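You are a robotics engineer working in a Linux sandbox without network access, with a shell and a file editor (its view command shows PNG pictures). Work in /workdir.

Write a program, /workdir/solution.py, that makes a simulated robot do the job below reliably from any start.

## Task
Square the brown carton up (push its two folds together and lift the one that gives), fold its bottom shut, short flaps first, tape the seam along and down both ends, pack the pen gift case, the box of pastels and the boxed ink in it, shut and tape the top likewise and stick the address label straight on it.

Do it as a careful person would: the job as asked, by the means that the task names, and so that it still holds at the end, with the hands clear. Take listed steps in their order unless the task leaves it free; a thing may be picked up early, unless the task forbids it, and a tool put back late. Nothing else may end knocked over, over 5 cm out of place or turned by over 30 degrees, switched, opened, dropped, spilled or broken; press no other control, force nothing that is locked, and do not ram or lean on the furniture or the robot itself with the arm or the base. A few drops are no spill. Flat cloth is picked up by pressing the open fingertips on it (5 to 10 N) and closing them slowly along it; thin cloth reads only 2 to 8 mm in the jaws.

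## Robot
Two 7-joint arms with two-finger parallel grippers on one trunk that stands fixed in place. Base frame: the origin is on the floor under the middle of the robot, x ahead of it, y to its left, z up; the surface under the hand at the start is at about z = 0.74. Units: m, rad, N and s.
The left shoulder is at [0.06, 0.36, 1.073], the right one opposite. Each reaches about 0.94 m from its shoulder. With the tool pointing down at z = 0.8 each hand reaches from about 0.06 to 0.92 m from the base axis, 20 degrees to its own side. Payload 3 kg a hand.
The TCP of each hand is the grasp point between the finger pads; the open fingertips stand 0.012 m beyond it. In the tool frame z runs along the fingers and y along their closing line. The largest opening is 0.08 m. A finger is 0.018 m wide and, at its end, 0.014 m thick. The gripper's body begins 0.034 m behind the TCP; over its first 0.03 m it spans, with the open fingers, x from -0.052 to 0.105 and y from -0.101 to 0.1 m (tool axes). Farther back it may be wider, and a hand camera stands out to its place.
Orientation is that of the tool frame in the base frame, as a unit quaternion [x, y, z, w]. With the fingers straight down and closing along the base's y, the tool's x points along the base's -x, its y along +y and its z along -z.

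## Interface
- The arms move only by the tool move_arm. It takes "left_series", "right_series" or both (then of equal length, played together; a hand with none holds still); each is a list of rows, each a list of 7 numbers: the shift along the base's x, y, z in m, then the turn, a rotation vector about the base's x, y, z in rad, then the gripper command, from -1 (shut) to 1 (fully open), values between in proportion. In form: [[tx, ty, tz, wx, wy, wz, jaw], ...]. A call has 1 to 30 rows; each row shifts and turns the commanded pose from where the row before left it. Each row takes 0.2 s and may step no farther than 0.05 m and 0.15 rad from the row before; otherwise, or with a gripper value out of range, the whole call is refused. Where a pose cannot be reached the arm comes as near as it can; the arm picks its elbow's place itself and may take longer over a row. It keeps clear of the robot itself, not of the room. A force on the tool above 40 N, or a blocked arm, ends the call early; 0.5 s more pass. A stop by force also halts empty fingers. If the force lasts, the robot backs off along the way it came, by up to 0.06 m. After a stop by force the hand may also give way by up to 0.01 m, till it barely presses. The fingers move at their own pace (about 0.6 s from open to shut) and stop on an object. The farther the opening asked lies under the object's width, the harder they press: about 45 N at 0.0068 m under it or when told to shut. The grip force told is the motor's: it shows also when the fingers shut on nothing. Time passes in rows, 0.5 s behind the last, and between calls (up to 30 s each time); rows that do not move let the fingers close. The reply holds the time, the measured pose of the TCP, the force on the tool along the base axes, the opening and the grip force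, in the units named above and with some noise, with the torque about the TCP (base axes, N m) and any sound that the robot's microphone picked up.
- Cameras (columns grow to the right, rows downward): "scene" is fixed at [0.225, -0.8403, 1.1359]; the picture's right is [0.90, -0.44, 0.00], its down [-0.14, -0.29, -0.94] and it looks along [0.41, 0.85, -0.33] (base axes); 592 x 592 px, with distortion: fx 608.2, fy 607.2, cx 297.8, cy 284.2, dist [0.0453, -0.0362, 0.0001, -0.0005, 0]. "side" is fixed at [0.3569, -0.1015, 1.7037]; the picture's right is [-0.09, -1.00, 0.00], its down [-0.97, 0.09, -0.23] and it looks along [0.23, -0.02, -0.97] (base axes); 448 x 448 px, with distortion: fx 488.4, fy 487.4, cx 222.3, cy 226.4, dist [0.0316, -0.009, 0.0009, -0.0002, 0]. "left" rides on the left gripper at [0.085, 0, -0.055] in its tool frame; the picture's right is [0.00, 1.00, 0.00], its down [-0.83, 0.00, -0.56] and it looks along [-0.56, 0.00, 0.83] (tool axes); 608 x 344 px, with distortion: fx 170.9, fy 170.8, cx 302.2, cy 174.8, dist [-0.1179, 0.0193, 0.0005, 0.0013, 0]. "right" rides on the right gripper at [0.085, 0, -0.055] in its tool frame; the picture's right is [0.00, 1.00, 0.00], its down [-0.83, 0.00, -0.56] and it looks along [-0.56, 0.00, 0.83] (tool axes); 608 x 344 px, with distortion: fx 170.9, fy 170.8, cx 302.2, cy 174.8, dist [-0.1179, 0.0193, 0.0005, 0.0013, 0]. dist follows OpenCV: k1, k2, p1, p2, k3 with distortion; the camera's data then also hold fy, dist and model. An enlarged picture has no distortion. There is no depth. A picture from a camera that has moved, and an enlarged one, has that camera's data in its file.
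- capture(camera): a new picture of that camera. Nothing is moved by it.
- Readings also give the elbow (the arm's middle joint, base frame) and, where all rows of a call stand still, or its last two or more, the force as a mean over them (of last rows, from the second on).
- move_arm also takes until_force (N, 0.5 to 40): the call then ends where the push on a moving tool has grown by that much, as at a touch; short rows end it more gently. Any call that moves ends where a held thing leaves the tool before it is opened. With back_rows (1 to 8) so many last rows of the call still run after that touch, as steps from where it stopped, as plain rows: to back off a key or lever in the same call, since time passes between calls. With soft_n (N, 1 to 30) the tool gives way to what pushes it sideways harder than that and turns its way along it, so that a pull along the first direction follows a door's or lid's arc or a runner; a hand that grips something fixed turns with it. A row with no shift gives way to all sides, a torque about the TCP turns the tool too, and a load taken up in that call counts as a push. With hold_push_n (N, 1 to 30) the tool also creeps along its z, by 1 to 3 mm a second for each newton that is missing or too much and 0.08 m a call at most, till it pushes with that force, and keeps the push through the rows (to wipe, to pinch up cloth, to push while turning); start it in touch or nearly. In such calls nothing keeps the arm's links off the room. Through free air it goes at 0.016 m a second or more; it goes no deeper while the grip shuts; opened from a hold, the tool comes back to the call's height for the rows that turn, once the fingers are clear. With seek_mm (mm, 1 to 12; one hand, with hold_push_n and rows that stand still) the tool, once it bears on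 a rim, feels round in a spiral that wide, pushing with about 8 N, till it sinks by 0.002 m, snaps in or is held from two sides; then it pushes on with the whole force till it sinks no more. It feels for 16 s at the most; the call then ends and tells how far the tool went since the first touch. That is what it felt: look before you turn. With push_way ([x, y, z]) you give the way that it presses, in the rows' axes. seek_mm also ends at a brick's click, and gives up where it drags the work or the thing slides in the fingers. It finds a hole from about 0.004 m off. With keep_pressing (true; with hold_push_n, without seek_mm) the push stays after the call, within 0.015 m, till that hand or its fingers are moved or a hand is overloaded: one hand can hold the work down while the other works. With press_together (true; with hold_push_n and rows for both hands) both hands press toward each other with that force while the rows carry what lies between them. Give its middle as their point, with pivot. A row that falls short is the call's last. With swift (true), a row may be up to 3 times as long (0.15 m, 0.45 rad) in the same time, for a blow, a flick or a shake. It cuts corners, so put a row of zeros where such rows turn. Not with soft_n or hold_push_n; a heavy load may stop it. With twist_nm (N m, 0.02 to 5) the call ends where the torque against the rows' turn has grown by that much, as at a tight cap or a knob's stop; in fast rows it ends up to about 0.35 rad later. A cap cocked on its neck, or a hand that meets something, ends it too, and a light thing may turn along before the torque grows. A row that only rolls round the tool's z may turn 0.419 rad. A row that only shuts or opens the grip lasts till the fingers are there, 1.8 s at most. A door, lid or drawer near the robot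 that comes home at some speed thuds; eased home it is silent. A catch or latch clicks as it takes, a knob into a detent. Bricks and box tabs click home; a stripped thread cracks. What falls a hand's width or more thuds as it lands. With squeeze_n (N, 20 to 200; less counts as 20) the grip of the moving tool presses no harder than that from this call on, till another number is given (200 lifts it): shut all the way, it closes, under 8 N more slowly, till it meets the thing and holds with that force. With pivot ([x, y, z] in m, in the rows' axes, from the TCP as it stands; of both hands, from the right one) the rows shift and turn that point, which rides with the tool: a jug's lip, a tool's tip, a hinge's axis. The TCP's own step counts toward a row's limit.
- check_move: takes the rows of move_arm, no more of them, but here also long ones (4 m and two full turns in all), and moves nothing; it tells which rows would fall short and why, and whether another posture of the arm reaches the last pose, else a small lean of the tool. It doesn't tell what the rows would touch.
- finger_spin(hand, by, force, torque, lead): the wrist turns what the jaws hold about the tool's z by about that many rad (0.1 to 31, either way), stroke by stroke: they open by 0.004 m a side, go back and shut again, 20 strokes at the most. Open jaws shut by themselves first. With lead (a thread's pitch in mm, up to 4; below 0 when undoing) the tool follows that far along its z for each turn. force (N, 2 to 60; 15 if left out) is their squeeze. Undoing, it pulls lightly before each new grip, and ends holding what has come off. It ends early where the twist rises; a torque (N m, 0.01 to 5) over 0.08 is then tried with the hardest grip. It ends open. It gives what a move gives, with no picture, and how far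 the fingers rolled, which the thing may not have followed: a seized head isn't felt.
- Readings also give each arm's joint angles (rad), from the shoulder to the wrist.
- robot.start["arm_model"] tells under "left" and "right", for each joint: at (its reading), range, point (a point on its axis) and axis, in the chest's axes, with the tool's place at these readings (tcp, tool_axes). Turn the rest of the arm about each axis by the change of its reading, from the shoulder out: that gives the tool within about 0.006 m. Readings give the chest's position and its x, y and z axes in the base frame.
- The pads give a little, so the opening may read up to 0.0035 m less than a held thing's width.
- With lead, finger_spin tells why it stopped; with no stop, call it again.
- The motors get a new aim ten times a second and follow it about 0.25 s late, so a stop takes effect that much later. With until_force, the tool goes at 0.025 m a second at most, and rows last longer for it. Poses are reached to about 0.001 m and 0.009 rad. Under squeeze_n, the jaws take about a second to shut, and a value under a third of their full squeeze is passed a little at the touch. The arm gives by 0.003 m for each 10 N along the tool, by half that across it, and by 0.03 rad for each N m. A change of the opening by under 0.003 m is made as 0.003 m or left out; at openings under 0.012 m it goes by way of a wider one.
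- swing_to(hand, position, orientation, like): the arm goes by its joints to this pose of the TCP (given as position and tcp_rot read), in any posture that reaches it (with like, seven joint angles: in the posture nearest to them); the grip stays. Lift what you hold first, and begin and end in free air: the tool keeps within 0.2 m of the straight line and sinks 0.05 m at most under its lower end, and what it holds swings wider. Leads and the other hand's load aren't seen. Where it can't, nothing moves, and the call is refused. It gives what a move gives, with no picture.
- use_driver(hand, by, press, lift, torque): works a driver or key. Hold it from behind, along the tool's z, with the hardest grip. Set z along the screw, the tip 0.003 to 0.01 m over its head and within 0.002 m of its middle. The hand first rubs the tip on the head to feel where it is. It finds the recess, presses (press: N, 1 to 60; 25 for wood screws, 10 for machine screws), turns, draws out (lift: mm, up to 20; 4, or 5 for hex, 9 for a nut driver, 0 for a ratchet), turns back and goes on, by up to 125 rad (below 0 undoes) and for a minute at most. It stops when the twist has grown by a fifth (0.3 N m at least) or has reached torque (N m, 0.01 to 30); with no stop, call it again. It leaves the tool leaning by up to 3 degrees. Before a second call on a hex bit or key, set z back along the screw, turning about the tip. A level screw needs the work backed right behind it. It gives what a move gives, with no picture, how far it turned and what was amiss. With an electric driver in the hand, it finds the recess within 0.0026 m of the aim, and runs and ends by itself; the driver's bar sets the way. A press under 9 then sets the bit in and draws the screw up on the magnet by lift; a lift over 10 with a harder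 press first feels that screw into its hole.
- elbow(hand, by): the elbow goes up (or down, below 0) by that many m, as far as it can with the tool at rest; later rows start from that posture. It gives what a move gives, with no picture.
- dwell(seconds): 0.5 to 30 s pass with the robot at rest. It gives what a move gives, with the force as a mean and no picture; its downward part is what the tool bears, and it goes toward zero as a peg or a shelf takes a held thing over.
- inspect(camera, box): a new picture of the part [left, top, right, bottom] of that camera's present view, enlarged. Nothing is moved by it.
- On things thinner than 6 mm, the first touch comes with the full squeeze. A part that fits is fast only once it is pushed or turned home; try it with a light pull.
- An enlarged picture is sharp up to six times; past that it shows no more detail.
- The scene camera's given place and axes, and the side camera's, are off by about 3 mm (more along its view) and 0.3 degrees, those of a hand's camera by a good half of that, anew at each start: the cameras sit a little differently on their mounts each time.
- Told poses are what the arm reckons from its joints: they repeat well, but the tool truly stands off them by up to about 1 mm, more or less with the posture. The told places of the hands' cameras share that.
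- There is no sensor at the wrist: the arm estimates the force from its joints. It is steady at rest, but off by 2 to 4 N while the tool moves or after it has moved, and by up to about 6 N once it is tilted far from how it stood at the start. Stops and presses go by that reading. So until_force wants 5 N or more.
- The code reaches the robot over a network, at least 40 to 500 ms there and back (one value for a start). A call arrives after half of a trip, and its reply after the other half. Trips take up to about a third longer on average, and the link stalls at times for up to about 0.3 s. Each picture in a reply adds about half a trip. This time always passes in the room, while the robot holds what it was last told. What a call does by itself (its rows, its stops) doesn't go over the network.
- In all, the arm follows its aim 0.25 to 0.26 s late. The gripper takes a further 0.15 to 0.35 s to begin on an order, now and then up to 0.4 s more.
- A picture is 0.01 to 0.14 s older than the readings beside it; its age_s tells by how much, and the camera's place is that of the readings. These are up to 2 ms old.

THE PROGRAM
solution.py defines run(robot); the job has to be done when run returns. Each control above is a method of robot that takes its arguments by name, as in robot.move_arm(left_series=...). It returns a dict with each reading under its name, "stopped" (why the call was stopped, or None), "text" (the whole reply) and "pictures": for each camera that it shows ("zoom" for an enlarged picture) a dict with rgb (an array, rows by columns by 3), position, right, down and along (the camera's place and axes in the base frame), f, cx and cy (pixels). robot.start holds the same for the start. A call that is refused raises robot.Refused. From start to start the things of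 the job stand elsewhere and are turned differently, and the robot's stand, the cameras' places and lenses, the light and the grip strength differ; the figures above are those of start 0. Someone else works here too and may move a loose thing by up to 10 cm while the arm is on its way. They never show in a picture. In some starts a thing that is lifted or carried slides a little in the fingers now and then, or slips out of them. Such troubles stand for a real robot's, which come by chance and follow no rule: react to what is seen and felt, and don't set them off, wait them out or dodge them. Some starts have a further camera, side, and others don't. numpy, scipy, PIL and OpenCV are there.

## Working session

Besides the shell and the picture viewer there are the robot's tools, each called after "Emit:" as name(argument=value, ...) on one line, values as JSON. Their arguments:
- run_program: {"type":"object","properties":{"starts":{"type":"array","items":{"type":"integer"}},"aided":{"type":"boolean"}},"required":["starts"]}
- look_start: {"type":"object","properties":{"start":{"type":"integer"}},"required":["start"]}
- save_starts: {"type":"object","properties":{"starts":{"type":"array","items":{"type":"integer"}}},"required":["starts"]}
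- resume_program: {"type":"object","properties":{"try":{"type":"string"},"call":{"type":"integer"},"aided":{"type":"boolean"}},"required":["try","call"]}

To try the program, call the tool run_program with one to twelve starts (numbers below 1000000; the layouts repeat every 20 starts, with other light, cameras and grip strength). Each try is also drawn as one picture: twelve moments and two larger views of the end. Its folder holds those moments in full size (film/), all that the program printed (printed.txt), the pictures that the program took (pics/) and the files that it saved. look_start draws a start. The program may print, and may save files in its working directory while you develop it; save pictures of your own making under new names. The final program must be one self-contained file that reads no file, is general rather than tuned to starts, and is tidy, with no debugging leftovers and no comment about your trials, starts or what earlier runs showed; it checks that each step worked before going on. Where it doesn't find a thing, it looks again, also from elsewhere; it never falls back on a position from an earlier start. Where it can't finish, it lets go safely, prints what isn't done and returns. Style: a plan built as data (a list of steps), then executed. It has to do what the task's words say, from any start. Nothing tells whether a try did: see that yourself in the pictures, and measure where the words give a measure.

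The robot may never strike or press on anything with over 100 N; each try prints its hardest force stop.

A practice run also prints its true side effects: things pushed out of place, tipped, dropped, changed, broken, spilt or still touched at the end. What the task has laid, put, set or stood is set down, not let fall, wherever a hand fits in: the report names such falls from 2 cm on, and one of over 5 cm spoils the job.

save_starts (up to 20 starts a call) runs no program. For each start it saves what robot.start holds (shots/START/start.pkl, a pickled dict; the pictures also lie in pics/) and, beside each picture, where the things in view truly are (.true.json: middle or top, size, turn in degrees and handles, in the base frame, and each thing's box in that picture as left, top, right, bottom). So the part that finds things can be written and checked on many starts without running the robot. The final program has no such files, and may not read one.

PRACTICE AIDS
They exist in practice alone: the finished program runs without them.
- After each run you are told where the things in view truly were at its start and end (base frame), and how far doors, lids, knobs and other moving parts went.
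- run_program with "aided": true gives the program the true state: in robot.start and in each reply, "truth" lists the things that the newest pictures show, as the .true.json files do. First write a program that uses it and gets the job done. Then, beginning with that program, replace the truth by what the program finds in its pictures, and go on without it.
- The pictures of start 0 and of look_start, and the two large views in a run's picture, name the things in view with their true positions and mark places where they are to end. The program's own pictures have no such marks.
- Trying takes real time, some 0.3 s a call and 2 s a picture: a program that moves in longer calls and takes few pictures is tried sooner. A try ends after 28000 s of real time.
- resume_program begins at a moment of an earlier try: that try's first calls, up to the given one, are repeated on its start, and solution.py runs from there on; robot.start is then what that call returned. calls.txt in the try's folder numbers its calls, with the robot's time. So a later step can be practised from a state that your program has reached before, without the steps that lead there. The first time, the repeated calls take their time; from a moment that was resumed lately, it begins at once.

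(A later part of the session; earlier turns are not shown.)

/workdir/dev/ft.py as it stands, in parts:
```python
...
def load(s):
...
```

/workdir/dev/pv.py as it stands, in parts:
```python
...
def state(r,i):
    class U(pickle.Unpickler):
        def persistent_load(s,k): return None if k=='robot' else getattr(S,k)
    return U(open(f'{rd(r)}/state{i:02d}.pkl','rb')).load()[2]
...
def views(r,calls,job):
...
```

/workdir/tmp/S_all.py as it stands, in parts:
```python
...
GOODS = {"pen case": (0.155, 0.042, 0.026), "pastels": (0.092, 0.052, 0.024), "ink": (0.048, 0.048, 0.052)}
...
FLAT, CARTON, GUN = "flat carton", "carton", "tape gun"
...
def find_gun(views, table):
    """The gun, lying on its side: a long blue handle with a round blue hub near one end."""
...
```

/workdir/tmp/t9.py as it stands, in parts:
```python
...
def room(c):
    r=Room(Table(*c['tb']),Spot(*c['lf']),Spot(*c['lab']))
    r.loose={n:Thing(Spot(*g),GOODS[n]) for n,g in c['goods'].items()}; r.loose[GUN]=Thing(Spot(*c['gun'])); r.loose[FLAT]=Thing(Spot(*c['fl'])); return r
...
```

```bash
cd /workdir && python - <<'E'
import sys; sys.path.insert(0,'dev')
from pv import *
import glob
sc=pickle.load(open('tmp/scenes.pkl','rb'))
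f=lambda t:tuple(map(float,t))
for d in sorted(glob.glob('runs/12[67]_*')):
    j=state(d[5:],1); r=j.room; s=int(d.split('start')[1])%20
    sc[s]=dict(tb=f(r.table),lf=sc[s]['lf'],lab=f(r.label),gun=f(r.loose[GUN].spot),fl=f(r.loose[FLAT].spot),goods={n:f(r.loose[n].spot) for n in GOODS})
pickle.dump(sc,open('tmp/scenes.pkl','wb'))
r='127_start68'; job=state(r,7)
for v in views(r,[185, 187, 189, 192, 194, 197],job): print(find_gun([v],job.room.table))
E
python tmp/t9.py 1 | grep "^1[027]" | cut -c1-190; dev/go snap=2
```

```text
Thing(spot=Spot(x=np.float64(0.45920269300280897), y=np.float64(-0.7706864492638471), yaw=np.float64(26.471207513969635)), size=None)
Thing(spot=Spot(x=np.float64(0.458811898300312), y=np.float64(-0.7710960356076614), yaw=np.float64(26.145426975427704)), size=None)
Thing(spot=Spot(x=np.float64(0.4594519992980901), y=np.float64(-0.7712799931811266), yaw=np.float64(26.560170277826995)), size=None)
Thing(spot=Spot(x=np.float64(0.4589981565474947), y=np.float64(-0.771381592622344), yaw=np.float64(26.251843821866252)), size=None)
Thing(spot=Spot(x=np.float64(0.4587180018619562), y=np.float64(-0.7731338667330708), yaw=np.float64(26.900979653025146)), size=None)
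Thing(spot=Spot(x=np.float64(0.4589523489098778), y=np.float64(-0.7711470639365641), yaw=np.float64(26.035951770530684)), size=None)
10 f0.26 l0.26 L0.44 | 0.41 -0.04 -90 m32 | 0.47 -0.24 220 m31 (fix[31, 48, 30] reach30) tap(2,-4,0) pas(-0,2,50) ink(-2,2,0) G9 28 19 13 4.6s
12 f0.32 l0.31 L0.37 | 0.45 0.04 -90 m61 | 0.47 -0.23 220 m12 (fix[11, 135, 115] reach23) tap(12,-0,-25) pas(-0,-0,25) G8 31 18 16 4.3s
17 f0.26 l0.16 L0.46 | 0.44 -0.13 -90 m31 | 0.47 -0.28 215 m25 (fix[32, 51, 30] reach21) tap(12,-4,0) ink(8,4,0) G10 27 26 14 4.2s
```

Emit:
run_program(starts=[68,85,97,98,89,81,82,83,84,86,93,99])

```text
start 68: the program ran to its end; ended at 1123 s after 561 calls; force stops 0; side effects: none; picture: runs/128_start68/film.png
truly, at the start (base frame, m): brown carton middle [0.458, -0.239, 0.742], turned -46.0 degrees; pen gift case middle [0.364, -0.022, 0.753], turned -94.0 degrees; brown carton inside top [0.428, -0.268, 0.813], turned -46.0 degrees; box of pastels middle [0.491, 0.041, 0.752], turned 95.0 degrees; boxed ink middle [0.459, -0.058, 0.766], turned 24.0 degrees; address label middle [0.612, 0.059, 0.815], turned -87.0 degrees; label feeder middle [0.638, 0.061, 0.777], turned -87.0 degrees; brown carton back bottom flap middle [0.496, -0.397, 0.751], turned to 0.0 degrees (shut 90.0, open 0.0); brown carton right bottom flap middle [0.523, -0.42, 0.744], turned to -0.0 degrees (shut 90.0, open 0.0); brown carton back wall middle [0.556, -0.339, 0.751], turned to 178.0 degrees (shut 90.0, open 0.0); brown carton left top flap middle [0.491, -0.158, 0.748], turned to 0.0 degrees (shut 90.0, open 0.0); blue tape gun middle [0.539, -0.566, 0.769], turned 12.0 degrees; brown carton front bottom flap middle [0.398, -0.297, 0.742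], turned to 0.0 degrees (shut 90.0, open 0.0); brown carton back top flap middle [0.616, -0.28, 0.751], turned to 0.0 degrees (shut 90.0, open 0.0); brown carton front top flap middle [0.518, -0.18, 0.742], turned to 0.0 degrees (shut 90.0, open 0.0); brown carton left bottom flap middle [0.376, -0.269, 0.748], turned to 0.0 degrees (shut 90.0, open 0.0)
truly, at the end (base frame, m): brown carton middle [0.458, -0.219, 0.79], turned 33.0 degrees; pen gift case middle [0.505, -0.31, 0.76], turned 45.0 degrees; brown carton inside top [0.497, -0.279, 0.748], turned 33.0 degrees; box of pastels middle [0.469, -0.274, 0.758], turned -134.0 degrees; boxed ink middle [0.491, -0.263, 0.798], turned 123.0 degrees; address label middle [0.489, -0.259, 0.84], turned -57.0 degrees; blue tape gun middle [0.542, -0.565, 0.769], turned 13.0 degrees; brown carton left top flap middle [0.439, -0.315, 0.834], turned to 90.0 degrees (shut 90.0, open 0.0); brown carton back top flap middle [0.521, -0.307, 0.838], turned to 90.3 degrees (shut 90.0, open 0.0); brown carton left wall middle [0.41, -0.336, 0.79], turned to 88.1 degrees (shut 90.0, open 0.0); brown carton back wall middle [0.54, -0.336, 0.79], turned to 91.9 degrees (shut 90.0, open 0.0); brown carton front top flap middle [0.477, -0.248, 0.838], turned to 90.3 degrees (shut 90.0, open 0.0); brown carton left bottom flap middle [0.439, -0.315, 0.745], turned to 89.7 degrees (shut 90.0, open 0.0); label feeder middle [0.638, 0.061, 0.777], turned -87.0 degrees; brown carton right top flap middle [0.559, -0.24, 0.834], turned to 90.0 degrees (shut 90.0, open 0.0); brown carton back bottom flap middle [0.521, -0.307, 0.742], turned to 90.0 degrees (shut 90.0, open 0.0)
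truly, parts that move: brown carton back bottom flap turns from 90 (shut) to 0 (open) degrees: 0 at the start, -0.2 to 90.3 on the way, 90 at the end; brown carton right bottom flap turns from 90 (shut) to 0 (open) degrees: -0 at the start, -0 to 163.9 on the way, 89.7 at the end; brown carton back wall turns from 90 (shut) to 0 (open) degrees: 178 at the start, 45 to 178 on the way, 91.9 at the end; brown carton left top flap turns from 90 (shut) to 0 (open) degrees: 0 at the start, -1.2 to 147.8 on the way, 90 at the end; brown carton front bottom flap turns from 90 (shut) to 0 (open) degrees: 0 at the start, 0 to 90.3 on the way, 90 at the end; brown carton back top flap turns from 90 (shut) to 0 (open) degrees: 0 at the start, -136.3 to 90.3 on the way, 90.3 at the end; brown carton front top flap turns from 90 (shut) to 0 (open) degrees: 0 at the start, -136.5 to 90.4 on the way, 90.3 at the end; brown carton left bottom flap turns from 90 (shut) to 0 (open) degrees: 0 at the start, 0 to 155.3 on the way, 89.7 at the end
legs [[62], [57]]
legs [[], []]
Done.

start 85: the program ran to its end; ended at 1052 s after 522 calls; force stops 0; side effects: none; picture: runs/128_start85/film.png
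truly, at the start (base frame, m): brown carton middle [0.465, -0.071, 0.742], turned -88.0 degrees; pen gift case middle [0.317, 0.183, 0.753], turned -91.0 degrees; brown carton inside top [0.423, -0.073, 0.813], turned -88.0 degrees; box of pastels middle [0.425, 0.191, 0.752], turned 80.0 degrees; boxed ink middle [0.478, 0.093, 0.766], turned -159.0 degrees; address label middle [0.592, 0.166, 0.815], turned -56.0 degrees; carton leaflet middle [0.784, -0.177, 0.873], turned -88.0 degrees; brown carton back top flap middle [0.553, -0.209, 0.751], turned to 0.0 degrees (shut 90.0, open 0.0); label feeder middle [0.613, 0.18, 0.777], turned -56.0 degrees; brown carton back wall middle [0.469, -0.211, 0.751], turned to 178.0 degrees (shut 90.0, open 0.0); brown carton front top flap middle [0.549, -0.069, 0.742], turned to 0.0 degrees (shut 90.0, open 0.0); brown carton left top flap middle [0.544, -0.034, 0.748], turned to 0.0 degrees (shut 90.0, open 0.0); brown carton left wall middle [0.464, -0.036, 0.748], turned to 2.0 degrees (shut 90.0, open 0.0); blue tape gun middle [0.497, -0.409, 0.769], turned 18.0 degrees; brown carton back bottom flap middle [0.385, -0.214, 0.751], turned to 0.0 degrees (shut 90.0, open 0.0); brown carton right bottom flap middle [0.39, -0.249, 0.744], turned to -0.0 degrees (shut 90.0, open 0.0)
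truly, at the end (base frame, m): brown carton middle [0.42, -0.164, 0.79], turned 41.0 degrees; pen gift case middle [0.481, -0.25, 0.76], turned 53.0 degrees; brown carton inside top [0.467, -0.218, 0.748], turned 41.0 degrees; box of pastels middle [0.438, -0.22, 0.758], turned 54.0 degrees; boxed ink middle [0.459, -0.204, 0.798], turned -138.0 degrees; address label middle [0.453, -0.201, 0.84], turned -48.0 degrees; blue tape gun middle [0.505, -0.424, 0.769], turned 18.0 degrees; label feeder middle [0.613, 0.18, 0.777], turned -56.0 degrees; brown carton left top flap middle [0.414, -0.264, 0.834], turned to 90.4 degrees (shut 90.0, open 0.0); brown carton left wall middle [0.388, -0.288, 0.79], turned to 89.2 degrees (shut 90.0, open 0.0); brown carton back top flap middle [0.493, -0.244, 0.838], turned to 90.3 degrees (shut 90.0, open 0.0); green picture leaf middle [0.635, -0.672, 0.756], turned 0.0 degrees; brown carton back wall middle [0.516, -0.271, 0.79], turned to 90.8 degrees (shut 90.0, open 0.0); yellow picture leaf middle [0.635, -0.752, 0.756], turned 0.0 degrees; brown carton front top flap middle [0.443, -0.191, 0.838], turned to 90.4 degrees (shut 90.0, open 0.0); long leaf rest middle [0.635, -0.752, 0.747], turned -90.0 degrees
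truly, parts that move: brown carton back top flap turns from 90 (shut) to 0 (open) degrees: 0 at the start, -135 to 90.4 on the way, 90.3 at the end; brown carton back wall turns from 90 (shut) to 0 (open) degrees: 178 at the start, 45 to 178 on the way, 90.8 at the end; brown carton front top flap turns from 90 (shut) to 0 (open) degrees: 0 at the start, -137.8 to 90.4 on the way, 90.4 at the end; brown carton left top flap turns from 90 (shut) to 0 (open) degrees: 0 at the start, -1 to 147.7 on the way, 90.4 at the end; brown carton left wall turns from 90 (shut) to 0 (open) degrees: 2 at the start, 2 to 135 on the way, 89.2 at the end; brown carton back bottom flap turns from 90 (shut) to 0 (open) degrees: 0 at the start, -0.2 to 90.4 on the way, 90 at the end; brown carton right bottom flap turns from 90 (shut) to 0 (open) degrees: -0 at the start, -0 to 160.5 on the way, 89.7 at the end; brown carton left bottom flap turns from 90 (shut) to 0 (open) degrees: 0 at the start, 0 to 160.2 on the way, 89.7 at the end
legs [[56], [60]]
legs [[], []]
Done.

start 97: the program ran to its end; ended at 1054 s after 521 calls; force stops 0; side effects: none; picture: runs/128_start97/film.png
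truly, at the start (base frame, m): brown carton middle [0.51, -0.223, 0.742], turned -117.0 degrees; pen gift case middle [0.316, 0.003, 0.753], turned 113.0 degrees; brown carton inside top [0.473, -0.204, 0.813], turned -117.0 degrees; box of pastels middle [0.434, 0.07, 0.752], turned 14.0 degrees; boxed ink middle [0.429, -0.05, 0.766], turned -176.0 degrees; address label middle [0.599, 0.057, 0.815], turned -82.0 degrees; brown carton back wall middle [0.446, -0.348, 0.751], turned to 178.0 degrees (shut 90.0, open 0.0); label feeder middle [0.625, 0.061, 0.777], turned -82.0 degrees; brown carton back bottom flap middle [0.371, -0.309, 0.751], turned to 0.0 degrees (shut 90.0, open 0.0); brown carton back top flap middle [0.521, -0.386, 0.751], turned to 0.0 degrees (shut 90.0, open 0.0); brown carton right bottom flap middle [0.359, -0.342, 0.744], turned to -0.0 degrees (shut 90.0, open 0.0); brown carton front bottom flap middle [0.436, -0.185, 0.742], turned to 0.0 degrees (shut 90.0, open 0.0); brown carton left wall middle [0.526, -0.192, 0.748], turned to 2.0 degrees (shut 90.0, open 0.0); brown carton front top flap middle [0.585, -0.262, 0.742], turned to 0.0 degrees (shut 90.0, open 0.0); brown carton left bottom flap middle [0.455, -0.156, 0.748], turned to 0.0 degrees (shut 90.0, open 0.0); brown carton left top flap middle [0.597, -0.229, 0.748], turned to 0.0 degrees (shut 90.0, open 0.0)
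truly, at the end (base frame, m): brown carton middle [0.443, -0.208, 0.79], turned 35.0 degrees; pen gift case middle [0.496, -0.298, 0.76], turned -134.0 degrees; brown carton inside top [0.484, -0.268, 0.748], turned 35.0 degrees; box of pastels middle [0.453, -0.263, 0.758], turned 49.0 degrees; boxed ink middle [0.477, -0.248, 0.798], turned -144.0 degrees; address label middle [0.476, -0.245, 0.84], turned -55.0 degrees; blue tape gun middle [0.481, -0.589, 0.769], turned 12.0 degrees; brown carton left top flap middle [0.426, -0.307, 0.834], turned to 90.0 degrees (shut 90.0, open 0.0); brown carton back top flap middle [0.506, -0.297, 0.838], turned to 90.3 degrees (shut 90.0, open 0.0); brown carton left wall middle [0.397, -0.328, 0.79], turned to 89.3 degrees (shut 90.0, open 0.0); brown carton back wall middle [0.526, -0.326, 0.79], turned to 90.7 degrees (shut 90.0, open 0.0); brown carton front top flap middle [0.464, -0.238, 0.838], turned to 90.3 degrees (shut 90.0, open 0.0); label feeder middle [0.625, 0.061, 0.777], turned -82.0 degrees; brown carton left bottom flap middle [0.426, -0.307, 0.745], turned to 89.7 degrees (shut 90.0, open 0.0); brown carton right top flap middle [0.543, -0.227, 0.834], turned to 90.0 degrees (shut 90.0, open 0.0); brown carton back bottom flap middle [0.506, -0.297, 0.742], turned to 90.0 degrees (shut 90.0, open 0.0)
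truly, parts that move: brown carton back wall turns from 90 (shut) to 0 (open) degrees: 178 at the start, 45 to 178 on the way, 90.7 at the end; brown carton back bottom flap turns from 90 (shut) to 0 (open) degrees: 0 at the start, -0.2 to 90.5 on the way, 90 at the end; brown carton back top flap turns from 90 (shut) to 0 (open) degrees: 0 at the start, -134.8 to 90.4 on the way, 90.3 at the end; brown carton right bottom flap turns from 90 (shut) to 0 (open) degrees: -0 at the start, -0 to 167.3 on the way, 89.7 at the end; brown carton front bottom flap turns from 90 (shut) to 0 (open) degrees: 0 at the start, 0 to 90.4 on the way, 90 at the end; brown carton left wall turns from 90 (shut) to 0 (open) degrees: 2 at the start, 2 to 135 on the way, 89.3 at the end; brown carton front top flap turns from 90 (shut) to 0 (open) degrees: 0 at the start, -136.6 to 90.3 on the way, 90.3 at the end; brown carton left bottom flap turns from 90 (shut) to 0 (open) degrees: 0 at the start, 0 to 152.5 on the way, 89.7 at the end
legs [[58], [39]]
legs [[], []]
Done.

start 98: the program ran to its end; ended at 1270 s after 537 calls; force stops 0; side effects: none; picture: runs/128_start98/film.png
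truly, at the start (base frame, m): brown carton middle [0.47, -0.25, 0.742], turned -70.0 degrees; pen gift case middle [0.425, -0.03, 0.753], turned 113.0 degrees; brown carton inside top [0.431, -0.265, 0.813], turned -70.0 degrees; box of pastels middle [0.526, 0.071, 0.752], turned -79.0 degrees; boxed ink middle [0.629, -0.166, 0.766], turned -23.0 degrees; address label middle [0.615, 0.013, 0.815], turned -94.0 degrees; brown carton back wall middle [0.519, -0.382, 0.751], turned to 178.0 degrees (shut 90.0, open 0.0); brown carton back bottom flap middle [0.44, -0.411, 0.751], turned to 0.0 degrees (shut 90.0, open 0.0); brown carton front bottom flap middle [0.392, -0.28, 0.742], turned to 0.0 degrees (shut 90.0, open 0.0); brown carton left bottom flap middle [0.383, -0.245, 0.748], turned to 0.0 degrees (shut 90.0, open 0.0); brown carton left wall middle [0.458, -0.217, 0.748], turned to 2.0 degrees (shut 90.0, open 0.0); brown carton right bottom flap middle [0.456, -0.442, 0.744], turned to -0.0 degrees (shut 90.0, open 0.0); brown carton right wall middle [0.531, -0.415, 0.744], turned to 2.0 degrees (shut 90.0, open 0.0); brown carton back top flap middle [0.597, -0.353, 0.751], turned to 0.0 degrees (shut 90.0, open 0.0); brown carton front top flap middle [0.549, -0.221, 0.742], turned to 0.0 degrees (shut 90.0, open 0.0); brown carton left top flap middle [0.533, -0.19, 0.748], turned to 0.0 degrees (shut 90.0, open 0.0)
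truly, at the end (base frame, m): brown carton middle [0.449, -0.225, 0.79], turned 33.0 degrees; pen gift case middle [0.493, -0.318, 0.76], turned 45.0 degrees; brown carton inside top [0.488, -0.285, 0.748], turned 33.0 degrees; box of pastels middle [0.456, -0.283, 0.758], turned 47.0 degrees; boxed ink middle [0.48, -0.271, 0.798], turned 123.0 degrees; address label middle [0.476, -0.265, 0.84], turned -56.0 degrees; brown carton left top flap middle [0.429, -0.324, 0.834], turned to 90.4 degrees (shut 90.0, open 0.0); brown carton back top flap middle [0.509, -0.315, 0.838], turned to 90.3 degrees (shut 90.0, open 0.0); brown carton left wall middle [0.399, -0.344, 0.79], turned to 89.5 degrees (shut 90.0, open 0.0); blue tape gun middle [0.596, -0.616, 0.769], turned 15.0 degrees; brown carton back wall middle [0.528, -0.345, 0.79], turned to 90.5 degrees (shut 90.0, open 0.0); brown carton front top flap middle [0.469, -0.255, 0.838], turned to 90.4 degrees (shut 90.0, open 0.0); brown carton left bottom flap middle [0.429, -0.324, 0.745], turned to 89.7 degrees (shut 90.0, open 0.0); brown carton right top flap middle [0.548, -0.246, 0.834], turned to 90.3 degrees (shut 90.0, open 0.0); brown carton back bottom flap middle [0.509, -0.315, 0.742], turned to 90.0 degrees (shut 90.0, open 0.0); label feeder middle [0.641, 0.012, 0.777], turned -94.0 degrees
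truly, parts that move: brown carton back wall turns from 90 (shut) to 0 (open) degrees: 178 at the start, 45 to 178 on the way, 90.5 at the end; brown carton back bottom flap turns from 90 (shut) to 0 (open) degrees: 0 at the start, -0.2 to 90.5 on the way, 90 at the end; brown carton front bottom flap turns from 90 (shut) to 0 (open) degrees: 0 at the start, 0 to 90.5 on the way, 90 at the end; brown carton left bottom flap turns from 90 (shut) to 0 (open) degrees: 0 at the start, 0 to 154.2 on the way, 89.7 at the end; brown carton left wall turns from 90 (shut) to 0 (open) degrees: 2 at the start, 2 to 135 on the way, 89.5 at the end; brown carton right bottom flap turns from 90 (shut) to 0 (open) degrees: -0 at the start, -0 to 165.6 on the way, 89.7 at the end; brown carton right wall turns from 90 (shut) to 0 (open) degrees: 2 at the start, 2 to 135 on the way, 89.5 at the end; brown carton back top flap turns from 90 (shut) to 0 (open) degrees: 0 at the start, -134.8 to 90.4 on the way, 90.3 at the end
legs [[42], [56]]
legs [[], [36, 59]]
stick the label on: left hand out of reach, approached as far as the arm can: row 9 (row 9: the arm would meet
Done.

start 89: the program ran to its end; ended at 994 s after 500 calls; force stops 0; side effects: none; picture: runs/128_start89/film.png
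truly, at the start (base frame, m): brown carton middle [0.54, -0.17, 0.742], turned -90.0 degrees; pen gift case middle [0.45, 0.075, 0.753], turned -93.0 degrees; brown carton inside top [0.498, -0.17, 0.813], turned -90.0 degrees; box of pastels middle [0.563, 0.166, 0.752], turned -178.0 degrees; boxed ink middle [0.54, 0.01, 0.766], turned -84.0 degrees; address label middle [0.66, 0.1, 0.815], turned -90.0 degrees; label feeder middle [0.686, 0.1, 0.777], turned -90.0 degrees; brown carton back bottom flap middle [0.456, -0.31, 0.751], turned to 0.0 degrees (shut 90.0, open 0.0); brown carton right bottom flap middle [0.46, -0.345, 0.744], turned to -0.0 degrees (shut 90.0, open 0.0); brown carton back wall middle [0.54, -0.31, 0.751], turned to 178.0 degrees (shut 90.0, open 0.0); brown carton right wall middle [0.54, -0.345, 0.744], turned to 2.0 degrees (shut 90.0, open 0.0); brown carton front bottom flap middle [0.456, -0.17, 0.742], turned to 0.0 degrees (shut 90.0, open 0.0); brown carton left bottom flap middle [0.46, -0.135, 0.748], turned to 0.0 degrees (shut 90.0, open 0.0); brown carton back top flap middle [0.624, -0.31, 0.751], turned to 0.0 degrees (shut 90.0, open 0.0); brown carton left wall middle [0.54, -0.135, 0.748], turned to 2.0 degrees (shut 90.0, open 0.0); brown carton right top flap middle [0.62, -0.345, 0.744], turned to -0.0 degrees (shut 90.0, open 0.0)
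truly, at the end (base frame, m): brown carton middle [0.433, -0.19, 0.79], turned 39.0 degrees; pen gift case middle [0.488, -0.279, 0.76], turned 49.0 degrees; brown carton inside top [0.478, -0.246, 0.748], turned 39.0 degrees; box of pastels middle [0.449, -0.246, 0.758], turned -129.0 degrees; boxed ink middle [0.469, -0.231, 0.798], turned 38.0 degrees; address label middle [0.468, -0.225, 0.84], turned -52.0 degrees; brown carton left top flap middle [0.423, -0.291, 0.834], turned to 90.1 degrees (shut 90.0, open 0.0); blue tape gun middle [0.589, -0.556, 0.769], turned 10.0 degrees; brown carton left wall middle [0.395, -0.313, 0.79], turned to 89.9 degrees (shut 90.0, open 0.0); brown carton back top flap middle [0.501, -0.275, 0.838], turned to 90.3 degrees (shut 90.0, open 0.0); brown carton back wall middle [0.523, -0.303, 0.79], turned to 90.1 degrees (shut 90.0, open 0.0); brown carton front top flap middle [0.456, -0.218, 0.838], turned to 90.3 degrees (shut 90.0, open 0.0); brown carton left bottom flap middle [0.423, -0.291, 0.745], turned to 89.7 degrees (shut 90.0, open 0.0); label feeder middle [0.686, 0.1, 0.777], turned -90.0 degrees; brown carton right top flap middle [0.534, -0.202, 0.834], turned to 90.1 degrees (shut 90.0, open 0.0)
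truly, parts that move: brown carton back bottom flap turns from 90 (shut) to 0 (open) degrees: 0 at the start, -0.2 to 90.4 on the way, 90 at the end; brown carton right bottom flap turns from 90 (shut) to 0 (open) degrees: -0 at the start, -0 to 160.2 on the way, 89.7 at the end; brown carton back wall turns from 90 (shut) to 0 (open) degrees: 178 at the start, 45 to 178 on the way, 90.1 at the end; brown carton right wall turns from 90 (shut) to 0 (open) degrees: 2 at the start, 2 to 135 on the way, 89.9 at the end; brown carton front bottom flap turns from 90 (shut) to 0 (open) degrees: 0 at the start, 0 to 90.4 on the way, 90 at the end; brown carton left bottom flap turns from 90 (shut) to 0 (open) degrees: 0 at the start, 0 to 158.1 on the way, 89.7 at the end; brown carton back top flap turns from 90 (shut) to 0 (open) degrees: 0 at the start, -135.1 to 90.4 on the way, 90.3 at the end; brown carton left wall turns from 90 (shut) to 0 (open) degrees: 2 at the start, 2 to 135 on the way, 89.9 at the end
legs [[63], [37]]
legs [[], []]
Done.

start 81: the program ran to its end; ended at 992 s after 419 calls; force stops 0; side effects: none; picture: runs/128_start81/film.png
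truly, at the start (base frame, m): brown carton middle [0.506, -0.248, 0.742], turned -97.0 degrees; pen gift case middle [0.371, 0.056, 0.753], turned 68.0 degrees; brown carton inside top [0.464, -0.243, 0.813], turned -97.0 degrees; box of pastels middle [0.488, -0.074, 0.752], turned 26.0 degrees; boxed ink middle [0.612, -0.114, 0.766], turned 92.0 degrees; address label middle [0.552, 0.049, 0.815], turned -82.0 degrees; brown carton back bottom flap middle [0.405, -0.376, 0.751], turned to 0.0 degrees (shut 90.0, open 0.0); brown carton back wall middle [0.489, -0.387, 0.751], turned to 178.0 degrees (shut 90.0, open 0.0); brown carton right bottom flap middle [0.405, -0.412, 0.744], turned to -0.0 degrees (shut 90.0, open 0.0); label feeder middle [0.577, 0.053, 0.777], turned -82.0 degrees; brown carton back top flap middle [0.572, -0.397, 0.751], turned to 0.0 degrees (shut 90.0, open 0.0); brown carton front bottom flap middle [0.423, -0.237, 0.742], turned to 0.0 degrees (shut 90.0, open 0.0); brown carton left bottom flap middle [0.431, -0.203, 0.748], turned to 0.0 degrees (shut 90.0, open 0.0); brown carton left wall middle [0.51, -0.213, 0.748], turned to 2.0 degrees (shut 90.0, open 0.0); brown carton front top flap middle [0.589, -0.258, 0.742], turned to 0.0 degrees (shut 90.0, open 0.0); brown carton left top flap middle [0.589, -0.223, 0.748], turned to 0.0 degrees (shut 90.0, open 0.0)
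truly, at the end (base frame, m): brown carton middle [0.398, -0.224, 0.859], turned -137.0 degrees; pen gift case middle [0.371, 0.056, 0.753], turned 68.0 degrees; brown carton inside top [0.447, -0.276, 0.901], turned -137.0 degrees; box of pastels middle [0.455, 0.013, 0.752], turned 0.0 degrees; boxed ink middle [0.612, -0.114, 0.766], turned 92.0 degrees; address label middle [0.552, 0.049, 0.815], turned -82.0 degrees; brown carton right bottom flap middle [0.393, -0.328, 0.903], turned to 90.8 degrees (shut 90.0, open 0.0); brown carton back bottom flap middle [0.471, -0.312, 0.929], turned to 53.2 degrees (shut 90.0, open 0.0); brown carton right wall middle [0.366, -0.351, 0.859], turned to 87.2 degrees (shut 90.0, open 0.0); brown carton back wall middle [0.491, -0.333, 0.859], turned to 92.8 degrees (shut 90.0, open 0.0); brown carton front bottom flap middle [0.417, -0.245, 0.929], turned to 53.2 degrees (shut 90.0, open 0.0); blue tape gun middle [0.552, -0.615, 0.769], turned 5.0 degrees; brown carton right top flap middle [0.366, -0.351, 0.779], turned to -0.0 degrees (shut 90.0, open 0.0); brown carton left bottom flap middle [0.495, -0.229, 0.904], turned to 88.9 degrees (shut 90.0, open 0.0); brown carton back top flap middle [0.49, -0.333, 0.775], turned to 0.9 degrees (shut 90.0, open 0.0); label feeder middle [0.577, 0.053, 0.777], turned -82.0 degrees
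truly, parts that move: brown carton back bottom flap turns from 90 (shut) to 0 (open) degrees: 0 at the start, 0 to 90.4 on the way, 53.2 at the end; brown carton back wall turns from 90 (shut) to 0 (open) degrees: 178 at the start, 45 to 178 on the way, 92.8 at the end; brown carton right bottom flap turns from 90 (shut) to 0 (open) degrees: -0 at the start, -0 to 162.6 on the way, 90.8 at the end; brown carton back top flap turns from 90 (shut) to 0 (open) degrees: 0 at the start, -0.1 to 2 on the way, 0.9 at the end; brown carton front bottom flap turns from 90 (shut) to 0 (open) degrees: 0 at the start, 0 to 90.4 on the way, 53.2 at the end; brown carton left bottom flap turns from 90 (shut) to 0 (open) degrees: 0 at the start, 0 to 158.8 on the way, 88.9 at the end; brown carton left wall turns from 90 (shut) to 0 (open) degrees: 2 at the start, 2 to 135 on the way, 87.2 at the end; brown carton front top flap turns from 90 (shut) to 0 (open) degrees: 0 at the start, 0 to 1.3 on the way, 0.8 at the end
make room: something is in the hand's way
tape the bottom: the tape has not stuck to the far end
tape the bottom: the tape has not stuck to the far end
tape the bottom: the tape has not stuck to the far end
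tape the bottom: the tape has not stuck to the far end
tape the bottom: no tape came off the roll
Not done: tape the bottom

start 82: the program ran to its end; ended at 1050 s after 503 calls; force stops 0; side effects: none; picture: runs/128_start82/film.png
truly, at the start (base frame, m): brown carton middle [0.499, -0.164, 0.742], turned -10.0 degrees; pen gift case middle [0.446, 0.208, 0.753], turned -87.0 degrees; brown carton inside top [0.491, -0.206, 0.813], turned -10.0 degrees; box of pastels middle [0.551, 0.183, 0.752], turned -108.0 degrees; boxed ink middle [0.595, 0.032, 0.766], turned 36.0 degrees; address label middle [0.723, 0.154, 0.815], turned -76.0 degrees; blue tape gun middle [0.59, -0.397, 0.769], turned -3.0 degrees; brown carton front bottom flap middle [0.484, -0.247, 0.742], turned to 0.0 degrees (shut 90.0, open 0.0); brown carton left bottom flap middle [0.45, -0.237, 0.748], turned to 0.0 degrees (shut 90.0, open 0.0); brown carton back bottom flap middle [0.621, -0.271, 0.751], turned to 0.0 degrees (shut 90.0, open 0.0); label feeder middle [0.748, 0.161, 0.777], turned -76.0 degrees; brown carton left wall middle [0.464, -0.158, 0.748], turned to 2.0 degrees (shut 90.0, open 0.0); brown carton right bottom flap middle [0.657, -0.274, 0.744], turned to -0.0 degrees (shut 90.0, open 0.0); brown carton back wall middle [0.636, -0.189, 0.751], turned to 178.0 degrees (shut 90.0, open 0.0); brown carton left top flap middle [0.478, -0.079, 0.748], turned to 0.0 degrees (shut 90.0, open 0.0); brown carton front top flap middle [0.513, -0.082, 0.742], turned to 0.0 degrees (shut 90.0, open 0.0)
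truly, at the end (base frame, m): brown carton middle [0.458, -0.118, 0.79], turned 40.0 degrees; pen gift case middle [0.519, -0.203, 0.76], turned 52.0 degrees; brown carton inside top [0.505, -0.173, 0.748], turned 40.0 degrees; box of pastels middle [0.472, -0.177, 0.759], turned -126.0 degrees; boxed ink middle [0.497, -0.157, 0.798], turned 131.0 degrees; address label middle [0.497, -0.156, 0.84], turned -50.0 degrees; blue tape gun middle [0.596, -0.396, 0.769], turned -2.0 degrees; brown carton left top flap middle [0.451, -0.217, 0.834], turned to 90.0 degrees (shut 90.0, open 0.0); brown carton left wall middle [0.425, -0.241, 0.79], turned to 88.6 degrees (shut 90.0, open 0.0); brown carton back top flap middle [0.531, -0.198, 0.838], turned to 90.3 degrees (shut 90.0, open 0.0)
truly, parts that move: brown carton front bottom flap turns from 90 (shut) to 0 (open) degrees: 0 at the start, 0 to 90.4 on the way, 90 at the end; brown carton left bottom flap turns from 90 (shut) to 0 (open) degrees: 0 at the start, 0 to 153.8 on the way, 89.7 at the end; brown carton back bottom flap turns from 90 (shut) to 0 (open) degrees: 0 at the start, -0.2 to 90.4 on the way, 90 at the end; brown carton left wall turns from 90 (shut) to 0 (open) degrees: 2 at the start, 2 to 135 on the way, 88.6 at the end; brown carton right bottom flap turns from 90 (shut) to 0 (open) degrees: -0 at the start, -0.1 to 166.1 on the way, 89.7 at the end; brown carton back wall turns from 90 (shut) to 0 (open) degrees: 178 at the start, 45 to 178 on the way, 91.4 at the end; brown carton left top flap turns from 90 (shut) to 0 (open) degrees: 0 at the start, -3.9 to 147.8 on the way, 90 at the end; brown carton front top flap turns from 90 (shut) to 0 (open) degrees: 0 at the start, -134.9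 to 90.3 on the way, 90.3 at the end
legs [[67], [42]]
legs [[], []]
Done.

start 83: the program ran to its end; ended at 1153 s after 503 calls; force stops 0; side effects: none; picture: runs/128_start83/film.png
truly, at the start (base frame, m): brown carton middle [0.556, -0.184, 0.742], turned -110.0 degrees; pen gift case middle [0.381, 0.051, 0.753], turned -110.0 degrees; brown carton inside top [0.516, -0.169, 0.813], turned -110.0 degrees; box of pastels middle [0.541, 0.152, 0.752], turned 157.0 degrees; boxed ink middle [0.476, 0.026, 0.766], turned 99.0 degrees; address label middle [0.605, 0.022, 0.815], turned -84.0 degrees; label feeder middle [0.631, 0.024, 0.777], turned -84.0 degrees; brown carton back wall middle [0.508, -0.315, 0.751], turned to 178.0 degrees (shut 90.0, open 0.0); brown carton back top flap middle [0.586, -0.344, 0.751], turned to 0.0 degrees (shut 90.0, open 0.0); brown carton back bottom flap middle [0.429, -0.286, 0.751], turned to 0.0 degrees (shut 90.0, open 0.0); brown carton left bottom flap middle [0.493, -0.123, 0.748], turned to 0.0 degrees (shut 90.0, open 0.0); brown carton left wall middle [0.568, -0.151, 0.748], turned to 2.0 degrees (shut 90.0, open 0.0); brown carton front bottom flap middle [0.477, -0.155, 0.742], turned to 0.0 degrees (shut 90.0, open 0.0); brown carton front top flap middle [0.634, -0.213, 0.742], turned to 0.0 degrees (shut 90.0, open 0.0); brown carton left top flap middle [0.643, -0.178, 0.748], turned to 0.0 degrees (shut 90.0, open 0.0); blue tape gun middle [0.635, -0.559, 0.769], turned 11.0 degrees
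truly, at the end (base frame, m): brown carton middle [0.434, -0.19, 0.79], turned 39.0 degrees; pen gift case middle [0.491, -0.278, 0.76], turned 51.0 degrees; brown carton inside top [0.48, -0.246, 0.748], turned 39.0 degrees; box of pastels middle [0.447, -0.246, 0.758], turned -127.0 degrees; boxed ink middle [0.472, -0.232, 0.798], turned 129.0 degrees; address label middle [0.472, -0.225, 0.84], turned -49.0 degrees; brown carton left top flap middle [0.425, -0.29, 0.834], turned to 90.0 degrees (shut 90.0, open 0.0); brown carton left wall middle [0.397, -0.312, 0.79], turned to 89.1 degrees (shut 90.0, open 0.0); brown carton back top flap middle [0.504, -0.273, 0.838], turned to 90.3 degrees (shut 90.0, open 0.0); blue tape gun middle [0.639, -0.559, 0.769], turned 11.0 degrees; brown carton back wall middle [0.526, -0.3, 0.79], turned to 90.9 degrees (shut 90.0, open 0.0); brown carton front top flap middle [0.457, -0.218, 0.838], turned to 90.3 degrees (shut 90.0, open 0.0); brown carton left bottom flap middle [0.425, -0.29, 0.745], turned to 89.7 degrees (shut 90.0, open 0.0); label feeder middle [0.631, 0.024, 0.777], turned -84.0 degrees
truly, parts that move: brown carton back wall turns from 90 (shut) to 0 (open) degrees: 178 at the start, 45 to 178 on the way, 90.9 at the end; brown carton back top flap turns from 90 (shut) to 0 (open) degrees: 0 at the start, -135.7 to 90.3 on the way, 90.3 at the end; brown carton back bottom flap turns from 90 (shut) to 0 (open) degrees: 0 at the start, -0.1 to 90.4 on the way, 90 at the end; brown carton left bottom flap turns from 90 (shut) to 0 (open) degrees: 0 at the start, 0 to 158.5 on the way, 89.7 at the end; brown carton left wall turns from 90 (shut) to 0 (open) degrees: 2 at the start, 2 to 135 on the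 way, 89.1 at the end; brown carton front bottom flap turns from 90 (shut) to 0 (open) degrees: 0 at the start, 0 to 90.4 on the way, 90 at the end; brown carton front top flap turns from 90 (shut) to 0 (open) degrees: 0 at the start, -136.7 to 90.3 on the way, 90.3 at the end; brown carton left top flap turns from 90 (shut) to 0 (open) degrees: 0 at the start, -0.5 to 145 on the way, 90 at the end
legs [[62], [40]]
legs [[41, 61], []]
Done.

start 84: the program ran to its end; ended at 1042 s after 524 calls; force stops 0; side effects: none; picture: runs/128_start84/film.png
truly, at the start (base frame, m): pen gift case middle [0.399, 0.021, 0.753], turned -98.0 degrees; brown carton inside top [0.38, -0.194, 0.813], turned -80.0 degrees; box of pastels middle [0.507, 0.076, 0.752], turned -27.0 degrees; boxed ink middle [0.508, -0.016, 0.766], turned -173.0 degrees; address label middle [0.667, 0.051, 0.815], turned -112.0 degrees; label feeder middle [0.691, 0.041, 0.777], turned -112.0 degrees; brown carton back wall middle [0.446, -0.324, 0.751], turned to 178.0 degrees (shut 90.0, open 0.0); brown carton back top flap middle [0.528, -0.31, 0.751], turned to 0.0 degrees (shut 90.0, open 0.0); brown carton right wall middle [0.452, -0.359, 0.744], turned to 2.0 degrees (shut 90.0, open 0.0); brown carton right top flap middle [0.531, -0.345, 0.744], turned to -0.0 degrees (shut 90.0, open 0.0); brown carton back bottom flap middle [0.363, -0.339, 0.751], turned to 0.0 degrees (shut 90.0, open 0.0); brown carton right bottom flap middle [0.373, -0.373, 0.744], turned to -0.0 degrees (shut 90.0, open 0.0); brown carton front top flap middle [0.504, -0.172, 0.742], turned to 0.0 degrees (shut 90.0, open 0.0); brown carton left wall middle [0.416, -0.152, 0.748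], turned to 2.0 degrees (shut 90.0, open 0.0); brown carton left top flap middle [0.494, -0.138, 0.748], turned to 0.0 degrees (shut 90.0, open 0.0); brown carton front bottom flap middle [0.339, -0.201, 0.742], turned to 0.0 degrees (shut 90.0, open 0.0)
truly, at the end (base frame, m): brown carton middle [0.446, -0.21, 0.79], turned 33.0 degrees; pen gift case middle [0.491, -0.304, 0.76], turned 44.0 degrees; brown carton inside top [0.486, -0.27, 0.748], turned 33.0 degrees; box of pastels middle [0.455, -0.265, 0.758], turned 47.0 degrees; boxed ink middle [0.479, -0.254, 0.798], turned -58.0 degrees; address label middle [0.477, -0.246, 0.84], turned -57.0 degrees; brown carton left top flap middle [0.427, -0.307, 0.834], turned to 90.0 degrees (shut 90.0, open 0.0); brown carton back top flap middle [0.509, -0.298, 0.838], turned to 90.3 degrees (shut 90.0, open 0.0); brown carton left wall middle [0.398, -0.328, 0.79], turned to 88.1 degrees (shut 90.0, open 0.0); blue tape gun middle [0.608, -0.583, 0.769], turned 0.0 degrees; brown carton back wall middle [0.529, -0.328, 0.79], turned to 91.9 degrees (shut 90.0, open 0.0); brown carton front top flap middle [0.466, -0.24, 0.838], turned to 90.3 degrees (shut 90.0, open 0.0); brown carton left bottom flap middle [0.427, -0.307, 0.745], turned to 89.7 degrees (shut 90.0, open 0.0); brown carton right top flap middle [0.548, -0.231, 0.834], turned to 90.0 degrees (shut 90.0, open 0.0); brown carton back bottom flap middle [0.509, -0.298, 0.742], turned to 90.0 degrees (shut 90.0, open 0.0)
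truly, parts that move: brown carton back wall turns from 90 (shut) to 0 (open) degrees: 178 at the start, 45 to 178 on the way, 91.9 at the end; brown carton back top flap turns from 90 (shut) to 0 (open) degrees: 0 at the start, -132.9 to 90.3 on the way, 90.3 at the end; brown carton right wall turns from 90 (shut) to 0 (open) degrees: 2 at the start, 2 to 135 on the way, 88.1 at the end; brown carton right top flap turns from 90 (shut) to 0 (open) degrees: -0 at the start, -0 to 145.5 on the way, 90 at the end; brown carton back bottom flap turns from 90 (shut) to 0 (open) degrees: 0 at the start, -0.2 to 90.4 on the way, 90 at the end; brown carton right bottom flap turns from 90 (shut) to 0 (open) degrees: -0 at the start, -0 to 161.3 on the way, 89.7 at the end; brown carton front top flap turns from 90 (shut) to 0 (open) degrees: 0 at the start, -136.1 to 90.4 on the way, 90.3 at the end; brown carton left wall turns from 90 (shut) to 0 (open) degrees: 2 at the start, 2 to 135 on the way, 88.1 at the end
legs [[43], [36]]
legs [[43, 64], []]
stick the label on: left hand out of reach, approached as far as the arm can: row 2 (row 2: the arm would meet
take the hands away: left hand out of reach, approached as far as the arm can: row 5 (row 5: the arm would meet
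back off: left hand out of reach, approached as far as the arm can: row 2 (row 2: the arm would meet
take the hands away: left hand out of reach, approached as far as the arm can: row 2 (row 2: the arm would meet
Done.

start 86: the program ran to its end; ended at 1226 s after 513 calls; force stops 0; side effects: none; picture: runs/128_start86/film.png
truly, at the start (base frame, m): brown carton middle [0.614, -0.208, 0.742], turned -105.0 degrees; pen gift case middle [0.483, 0.102, 0.753], turned 59.0 degrees; brown carton inside top [0.574, -0.197, 0.813], turned -105.0 degrees; box of pastels middle [0.601, 0.02, 0.752], turned -100.0 degrees; boxed ink middle [0.462, -0.033, 0.766], turned -167.0 degrees; address label middle [0.692, 0.084, 0.815], turned -94.0 degrees; label feeder middle [0.718, 0.082, 0.777], turned -94.0 degrees; brown carton back wall middle [0.577, -0.343, 0.751], turned to 178.0 degrees (shut 90.0, open 0.0); brown carton back top flap middle [0.658, -0.365, 0.751], turned to 0.0 degrees (shut 90.0, open 0.0); brown carton back bottom flap middle [0.496, -0.32, 0.751], turned to 0.0 degrees (shut 90.0, open 0.0); brown carton front top flap middle [0.695, -0.23, 0.742], turned to 0.0 degrees (shut 90.0, open 0.0); brown carton left wall middle [0.624, -0.174, 0.748], turned to 2.0 degrees (shut 90.0, open 0.0); brown carton left top flap middle [0.701, -0.195, 0.748], turned to 0.0 degrees (shut 90.0, open 0.0); brown carton front bottom flap middle [0.534, -0.185, 0.742], turned to 0.0 degrees (shut 90.0, open 0.0); brown carton left bottom flap middle [0.547, -0.153, 0.748], turned to 0.0 degrees (shut 90.0, open 0.0); blue tape gun middle [0.705, -0.547, 0.769], turned -3.0 degrees
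truly, at the end (base frame, m): brown carton middle [0.488, -0.176, 0.79], turned 35.0 degrees; pen gift case middle [0.536, -0.269, 0.76], turned -135.0 degrees; brown carton inside top [0.529, -0.235, 0.748], turned 35.0 degrees; box of pastels middle [0.499, -0.232, 0.758], turned -130.0 degrees; boxed ink middle [0.524, -0.219, 0.798], turned -56.0 degrees; address label middle [0.522, -0.212, 0.84], turned -55.0 degrees; brown carton left top flap middle [0.471, -0.275, 0.834], turned to 90.0 degrees (shut 90.0, open 0.0); brown carton left wall middle [0.442, -0.296, 0.79], turned to 89.3 degrees (shut 90.0, open 0.0); brown carton back top flap middle [0.551, -0.264, 0.838], turned to 90.3 degrees (shut 90.0, open 0.0); brown carton back wall middle [0.571, -0.294, 0.79], turned to 90.7 degrees (shut 90.0, open 0.0); brown carton front top flap middle [0.508, -0.206, 0.838], turned to 90.3 degrees (shut 90.0, open 0.0); blue tape gun middle [0.709, -0.547, 0.769], turned -4.0 degrees; brown carton left bottom flap middle [0.471, -0.275, 0.745], turned to 89.7 degrees (shut 90.0, open 0.0)
truly, parts that move: brown carton back wall turns from 90 (shut) to 0 (open) degrees: 178 at the start, 45 to 178 on the way, 90.7 at the end; brown carton back top flap turns from 90 (shut) to 0 (open) degrees: 0 at the start, -134.8 to 90.4 on the way, 90.3 at the end; brown carton back bottom flap turns from 90 (shut) to 0 (open) degrees: 0 at the start, 0 to 90.6 on the way, 90 at the end; brown carton front top flap turns from 90 (shut) to 0 (open) degrees: 0 at the start, -137.7 to 90.4 on the way, 90.3 at the end; brown carton left wall turns from 90 (shut) to 0 (open) degrees: 2 at the start, 2 to 135 on the way, 89.3 at the end; brown carton left top flap turns from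 90 (shut) to 0 (open) degrees: 0 at the start, 0 to 146.7 on the way, 90 at the end; brown carton front bottom flap turns from 90 (shut) to 0 (open) degrees: 0 at the start, 0 to 90.5 on the way, 90 at the end; brown carton left bottom flap turns from 90 (shut) to 0 (open) degrees: 0 at the start, 0 to 157.2 on the way, 89.7 at the end
legs [[41], [40]]
legs [[42, 61], [41, 60]]
Done.

start 93: the program ran to its end; ended at 1240 s after 544 calls; force stops 0; side effects: none; picture: runs/128_start93/film.png
truly, at the start (base frame, m): brown carton middle [0.525, -0.314, 0.742], turned -65.0 degrees; pen gift case middle [0.425, -0.044, 0.753], turned -80.0 degrees; brown carton inside top [0.487, -0.331, 0.813], turned -65.0 degrees; box of pastels middle [0.574, -0.042, 0.752], turned 88.0 degrees; boxed ink middle [0.659, -0.128, 0.766], turned -26.0 degrees; address label middle [0.673, 0.021, 0.815], turned -101.0 degrees; brown carton front bottom flap middle [0.449, -0.349, 0.742], turned to 0.0 degrees (shut 90.0, open 0.0); brown carton left bottom flap middle [0.438, -0.315, 0.748], turned to 0.0 degrees (shut 90.0, open 0.0); brown carton back bottom flap middle [0.507, -0.476, 0.751], turned to 0.0 degrees (shut 90.0, open 0.0); brown carton left wall middle [0.511, -0.282, 0.748], turned to 2.0 degrees (shut 90.0, open 0.0); brown carton back wall middle [0.583, -0.441, 0.751], turned to 178.0 degrees (shut 90.0, open 0.0); brown carton right bottom flap middle [0.525, -0.506, 0.744], turned to -0.0 degrees (shut 90.0, open 0.0); brown carton right wall middle [0.598, -0.473, 0.744], turned to 2.0 degrees (shut 90.0, open 0.0); brown carton left top flap middle [0.583, -0.249, 0.748], turned to 0.0 degrees (shut 90.0, open 0.0); brown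 carton front top flap middle [0.602, -0.279, 0.742], turned to 0.0 degrees (shut 90.0, open 0.0); brown carton back top flap middle [0.66, -0.406, 0.751], turned to 0.0 degrees (shut 90.0, open 0.0)
truly, at the end (base frame, m): brown carton middle [0.445, -0.215, 0.79], turned 34.0 degrees; pen gift case middle [0.488, -0.312, 0.76], turned 45.0 degrees; brown carton inside top [0.485, -0.274, 0.748], turned 34.0 degrees; box of pastels middle [0.455, -0.272, 0.758], turned 47.0 degrees; boxed ink middle [0.481, -0.26, 0.798], turned 123.0 degrees; address label middle [0.473, -0.259, 0.84], turned -57.0 degrees; brown carton left top flap middle [0.427, -0.312, 0.834], turned to 90.0 degrees (shut 90.0, open 0.0); blue tape gun middle [0.558, -0.655, 0.769], turned 7.0 degrees; brown carton back top flap middle [0.508, -0.303, 0.838], turned to 90.3 degrees (shut 90.0, open 0.0); brown carton left wall middle [0.398, -0.333, 0.79], turned to 88.6 degrees (shut 90.0, open 0.0); brown carton back wall middle [0.528, -0.332, 0.79], turned to 91.4 degrees (shut 90.0, open 0.0); brown carton front top flap middle [0.465, -0.244, 0.838], turned to 90.3 degrees (shut 90.0, open 0.0); brown carton left bottom flap middle [0.427, -0.312, 0.745], turned to 89.7 degrees (shut 90.0, open 0.0); brown carton right top flap middle [0.546, -0.235, 0.834], turned to 90.0 degrees (shut 90.0, open 0.0); brown carton back bottom flap middle [0.508, -0.303, 0.742], turned to 90.0 degrees (shut 90.0, open 0.0)
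truly, parts that move: brown carton front bottom flap turns from 90 (shut) to 0 (open) degrees: 0 at the start, 0 to 90.4 on the way, 90 at the end; brown carton left bottom flap turns from 90 (shut) to 0 (open) degrees: 0 at the start, 0 to 155.7 on the way, 89.7 at the end; brown carton back bottom flap turns from 90 (shut) to 0 (open) degrees: 0 at the start, 0 to 90.4 on the way, 90 at the end; brown carton left wall turns from 90 (shut) to 0 (open) degrees: 2 at the start, 2 to 135 on the way, 88.6 at the end; brown carton back wall turns from 90 (shut) to 0 (open) degrees: 178 at the start, 45 to 178 on the way, 91.4 at the end; brown carton right bottom flap turns from 90 (shut) to 0 (open) degrees: -0 at the start, -0 to 164.9 on the way, 89.7 at the end; brown carton right wall turns from 90 (shut) to 0 (open) degrees: 2 at the start, 2 to 135 on the way, 88.6 at the end; brown carton left top flap turns from 90 (shut) to 0 (open) degrees: 0 at the start, -1.3 to 147.7 on the way, 90 at the end
legs [[63], [59]]
legs [[], []]
Done.

start 99: the program ran to its end; ended at 1111 s after 551 calls; force stops 1, the hardest at 40 N; side effects: none; picture: runs/128_start99/film.png
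truly, at the start (base frame, m): brown carton middle [0.582, -0.252, 0.742], turned -124.0 degrees; pen gift case middle [0.419, 0.047, 0.753], turned 96.0 degrees; brown carton inside top [0.547, -0.228, 0.813], turned -124.0 degrees; box of pastels middle [0.516, 0.018, 0.752], turned 66.0 degrees; boxed ink middle [0.653, -0.064, 0.766], turned 116.0 degrees; address label middle [0.658, 0.081, 0.815], turned -89.0 degrees; brown carton back wall middle [0.504, -0.368, 0.751], turned to 178.0 degrees (shut 90.0, open 0.0); brown carton back bottom flap middle [0.435, -0.321, 0.751], turned to 0.0 degrees (shut 90.0, open 0.0); brown carton right bottom flap middle [0.418, -0.352, 0.744], turned to -0.0 degrees (shut 90.0, open 0.0); brown carton back top flap middle [0.574, -0.415, 0.751], turned to 0.0 degrees (shut 90.0, open 0.0); brown carton front bottom flap middle [0.513, -0.205, 0.742], turned to 0.0 degrees (shut 90.0, open 0.0); blue tape gun middle [0.565, -0.566, 0.769], turned 23.0 degrees; brown carton left wall middle [0.602, -0.223, 0.748], turned to 2.0 degrees (shut 90.0, open 0.0); brown carton front top flap middle [0.652, -0.299, 0.742], turned to 0.0 degrees (shut 90.0, open 0.0); brown carton left bottom flap middle [0.536, -0.178, 0.748], turned to 0.0 degrees (shut 90.0, open 0.0); brown carton left top flap middle [0.668, -0.268, 0.748], turned to 0.0 degrees (shut 90.0, open 0.0)
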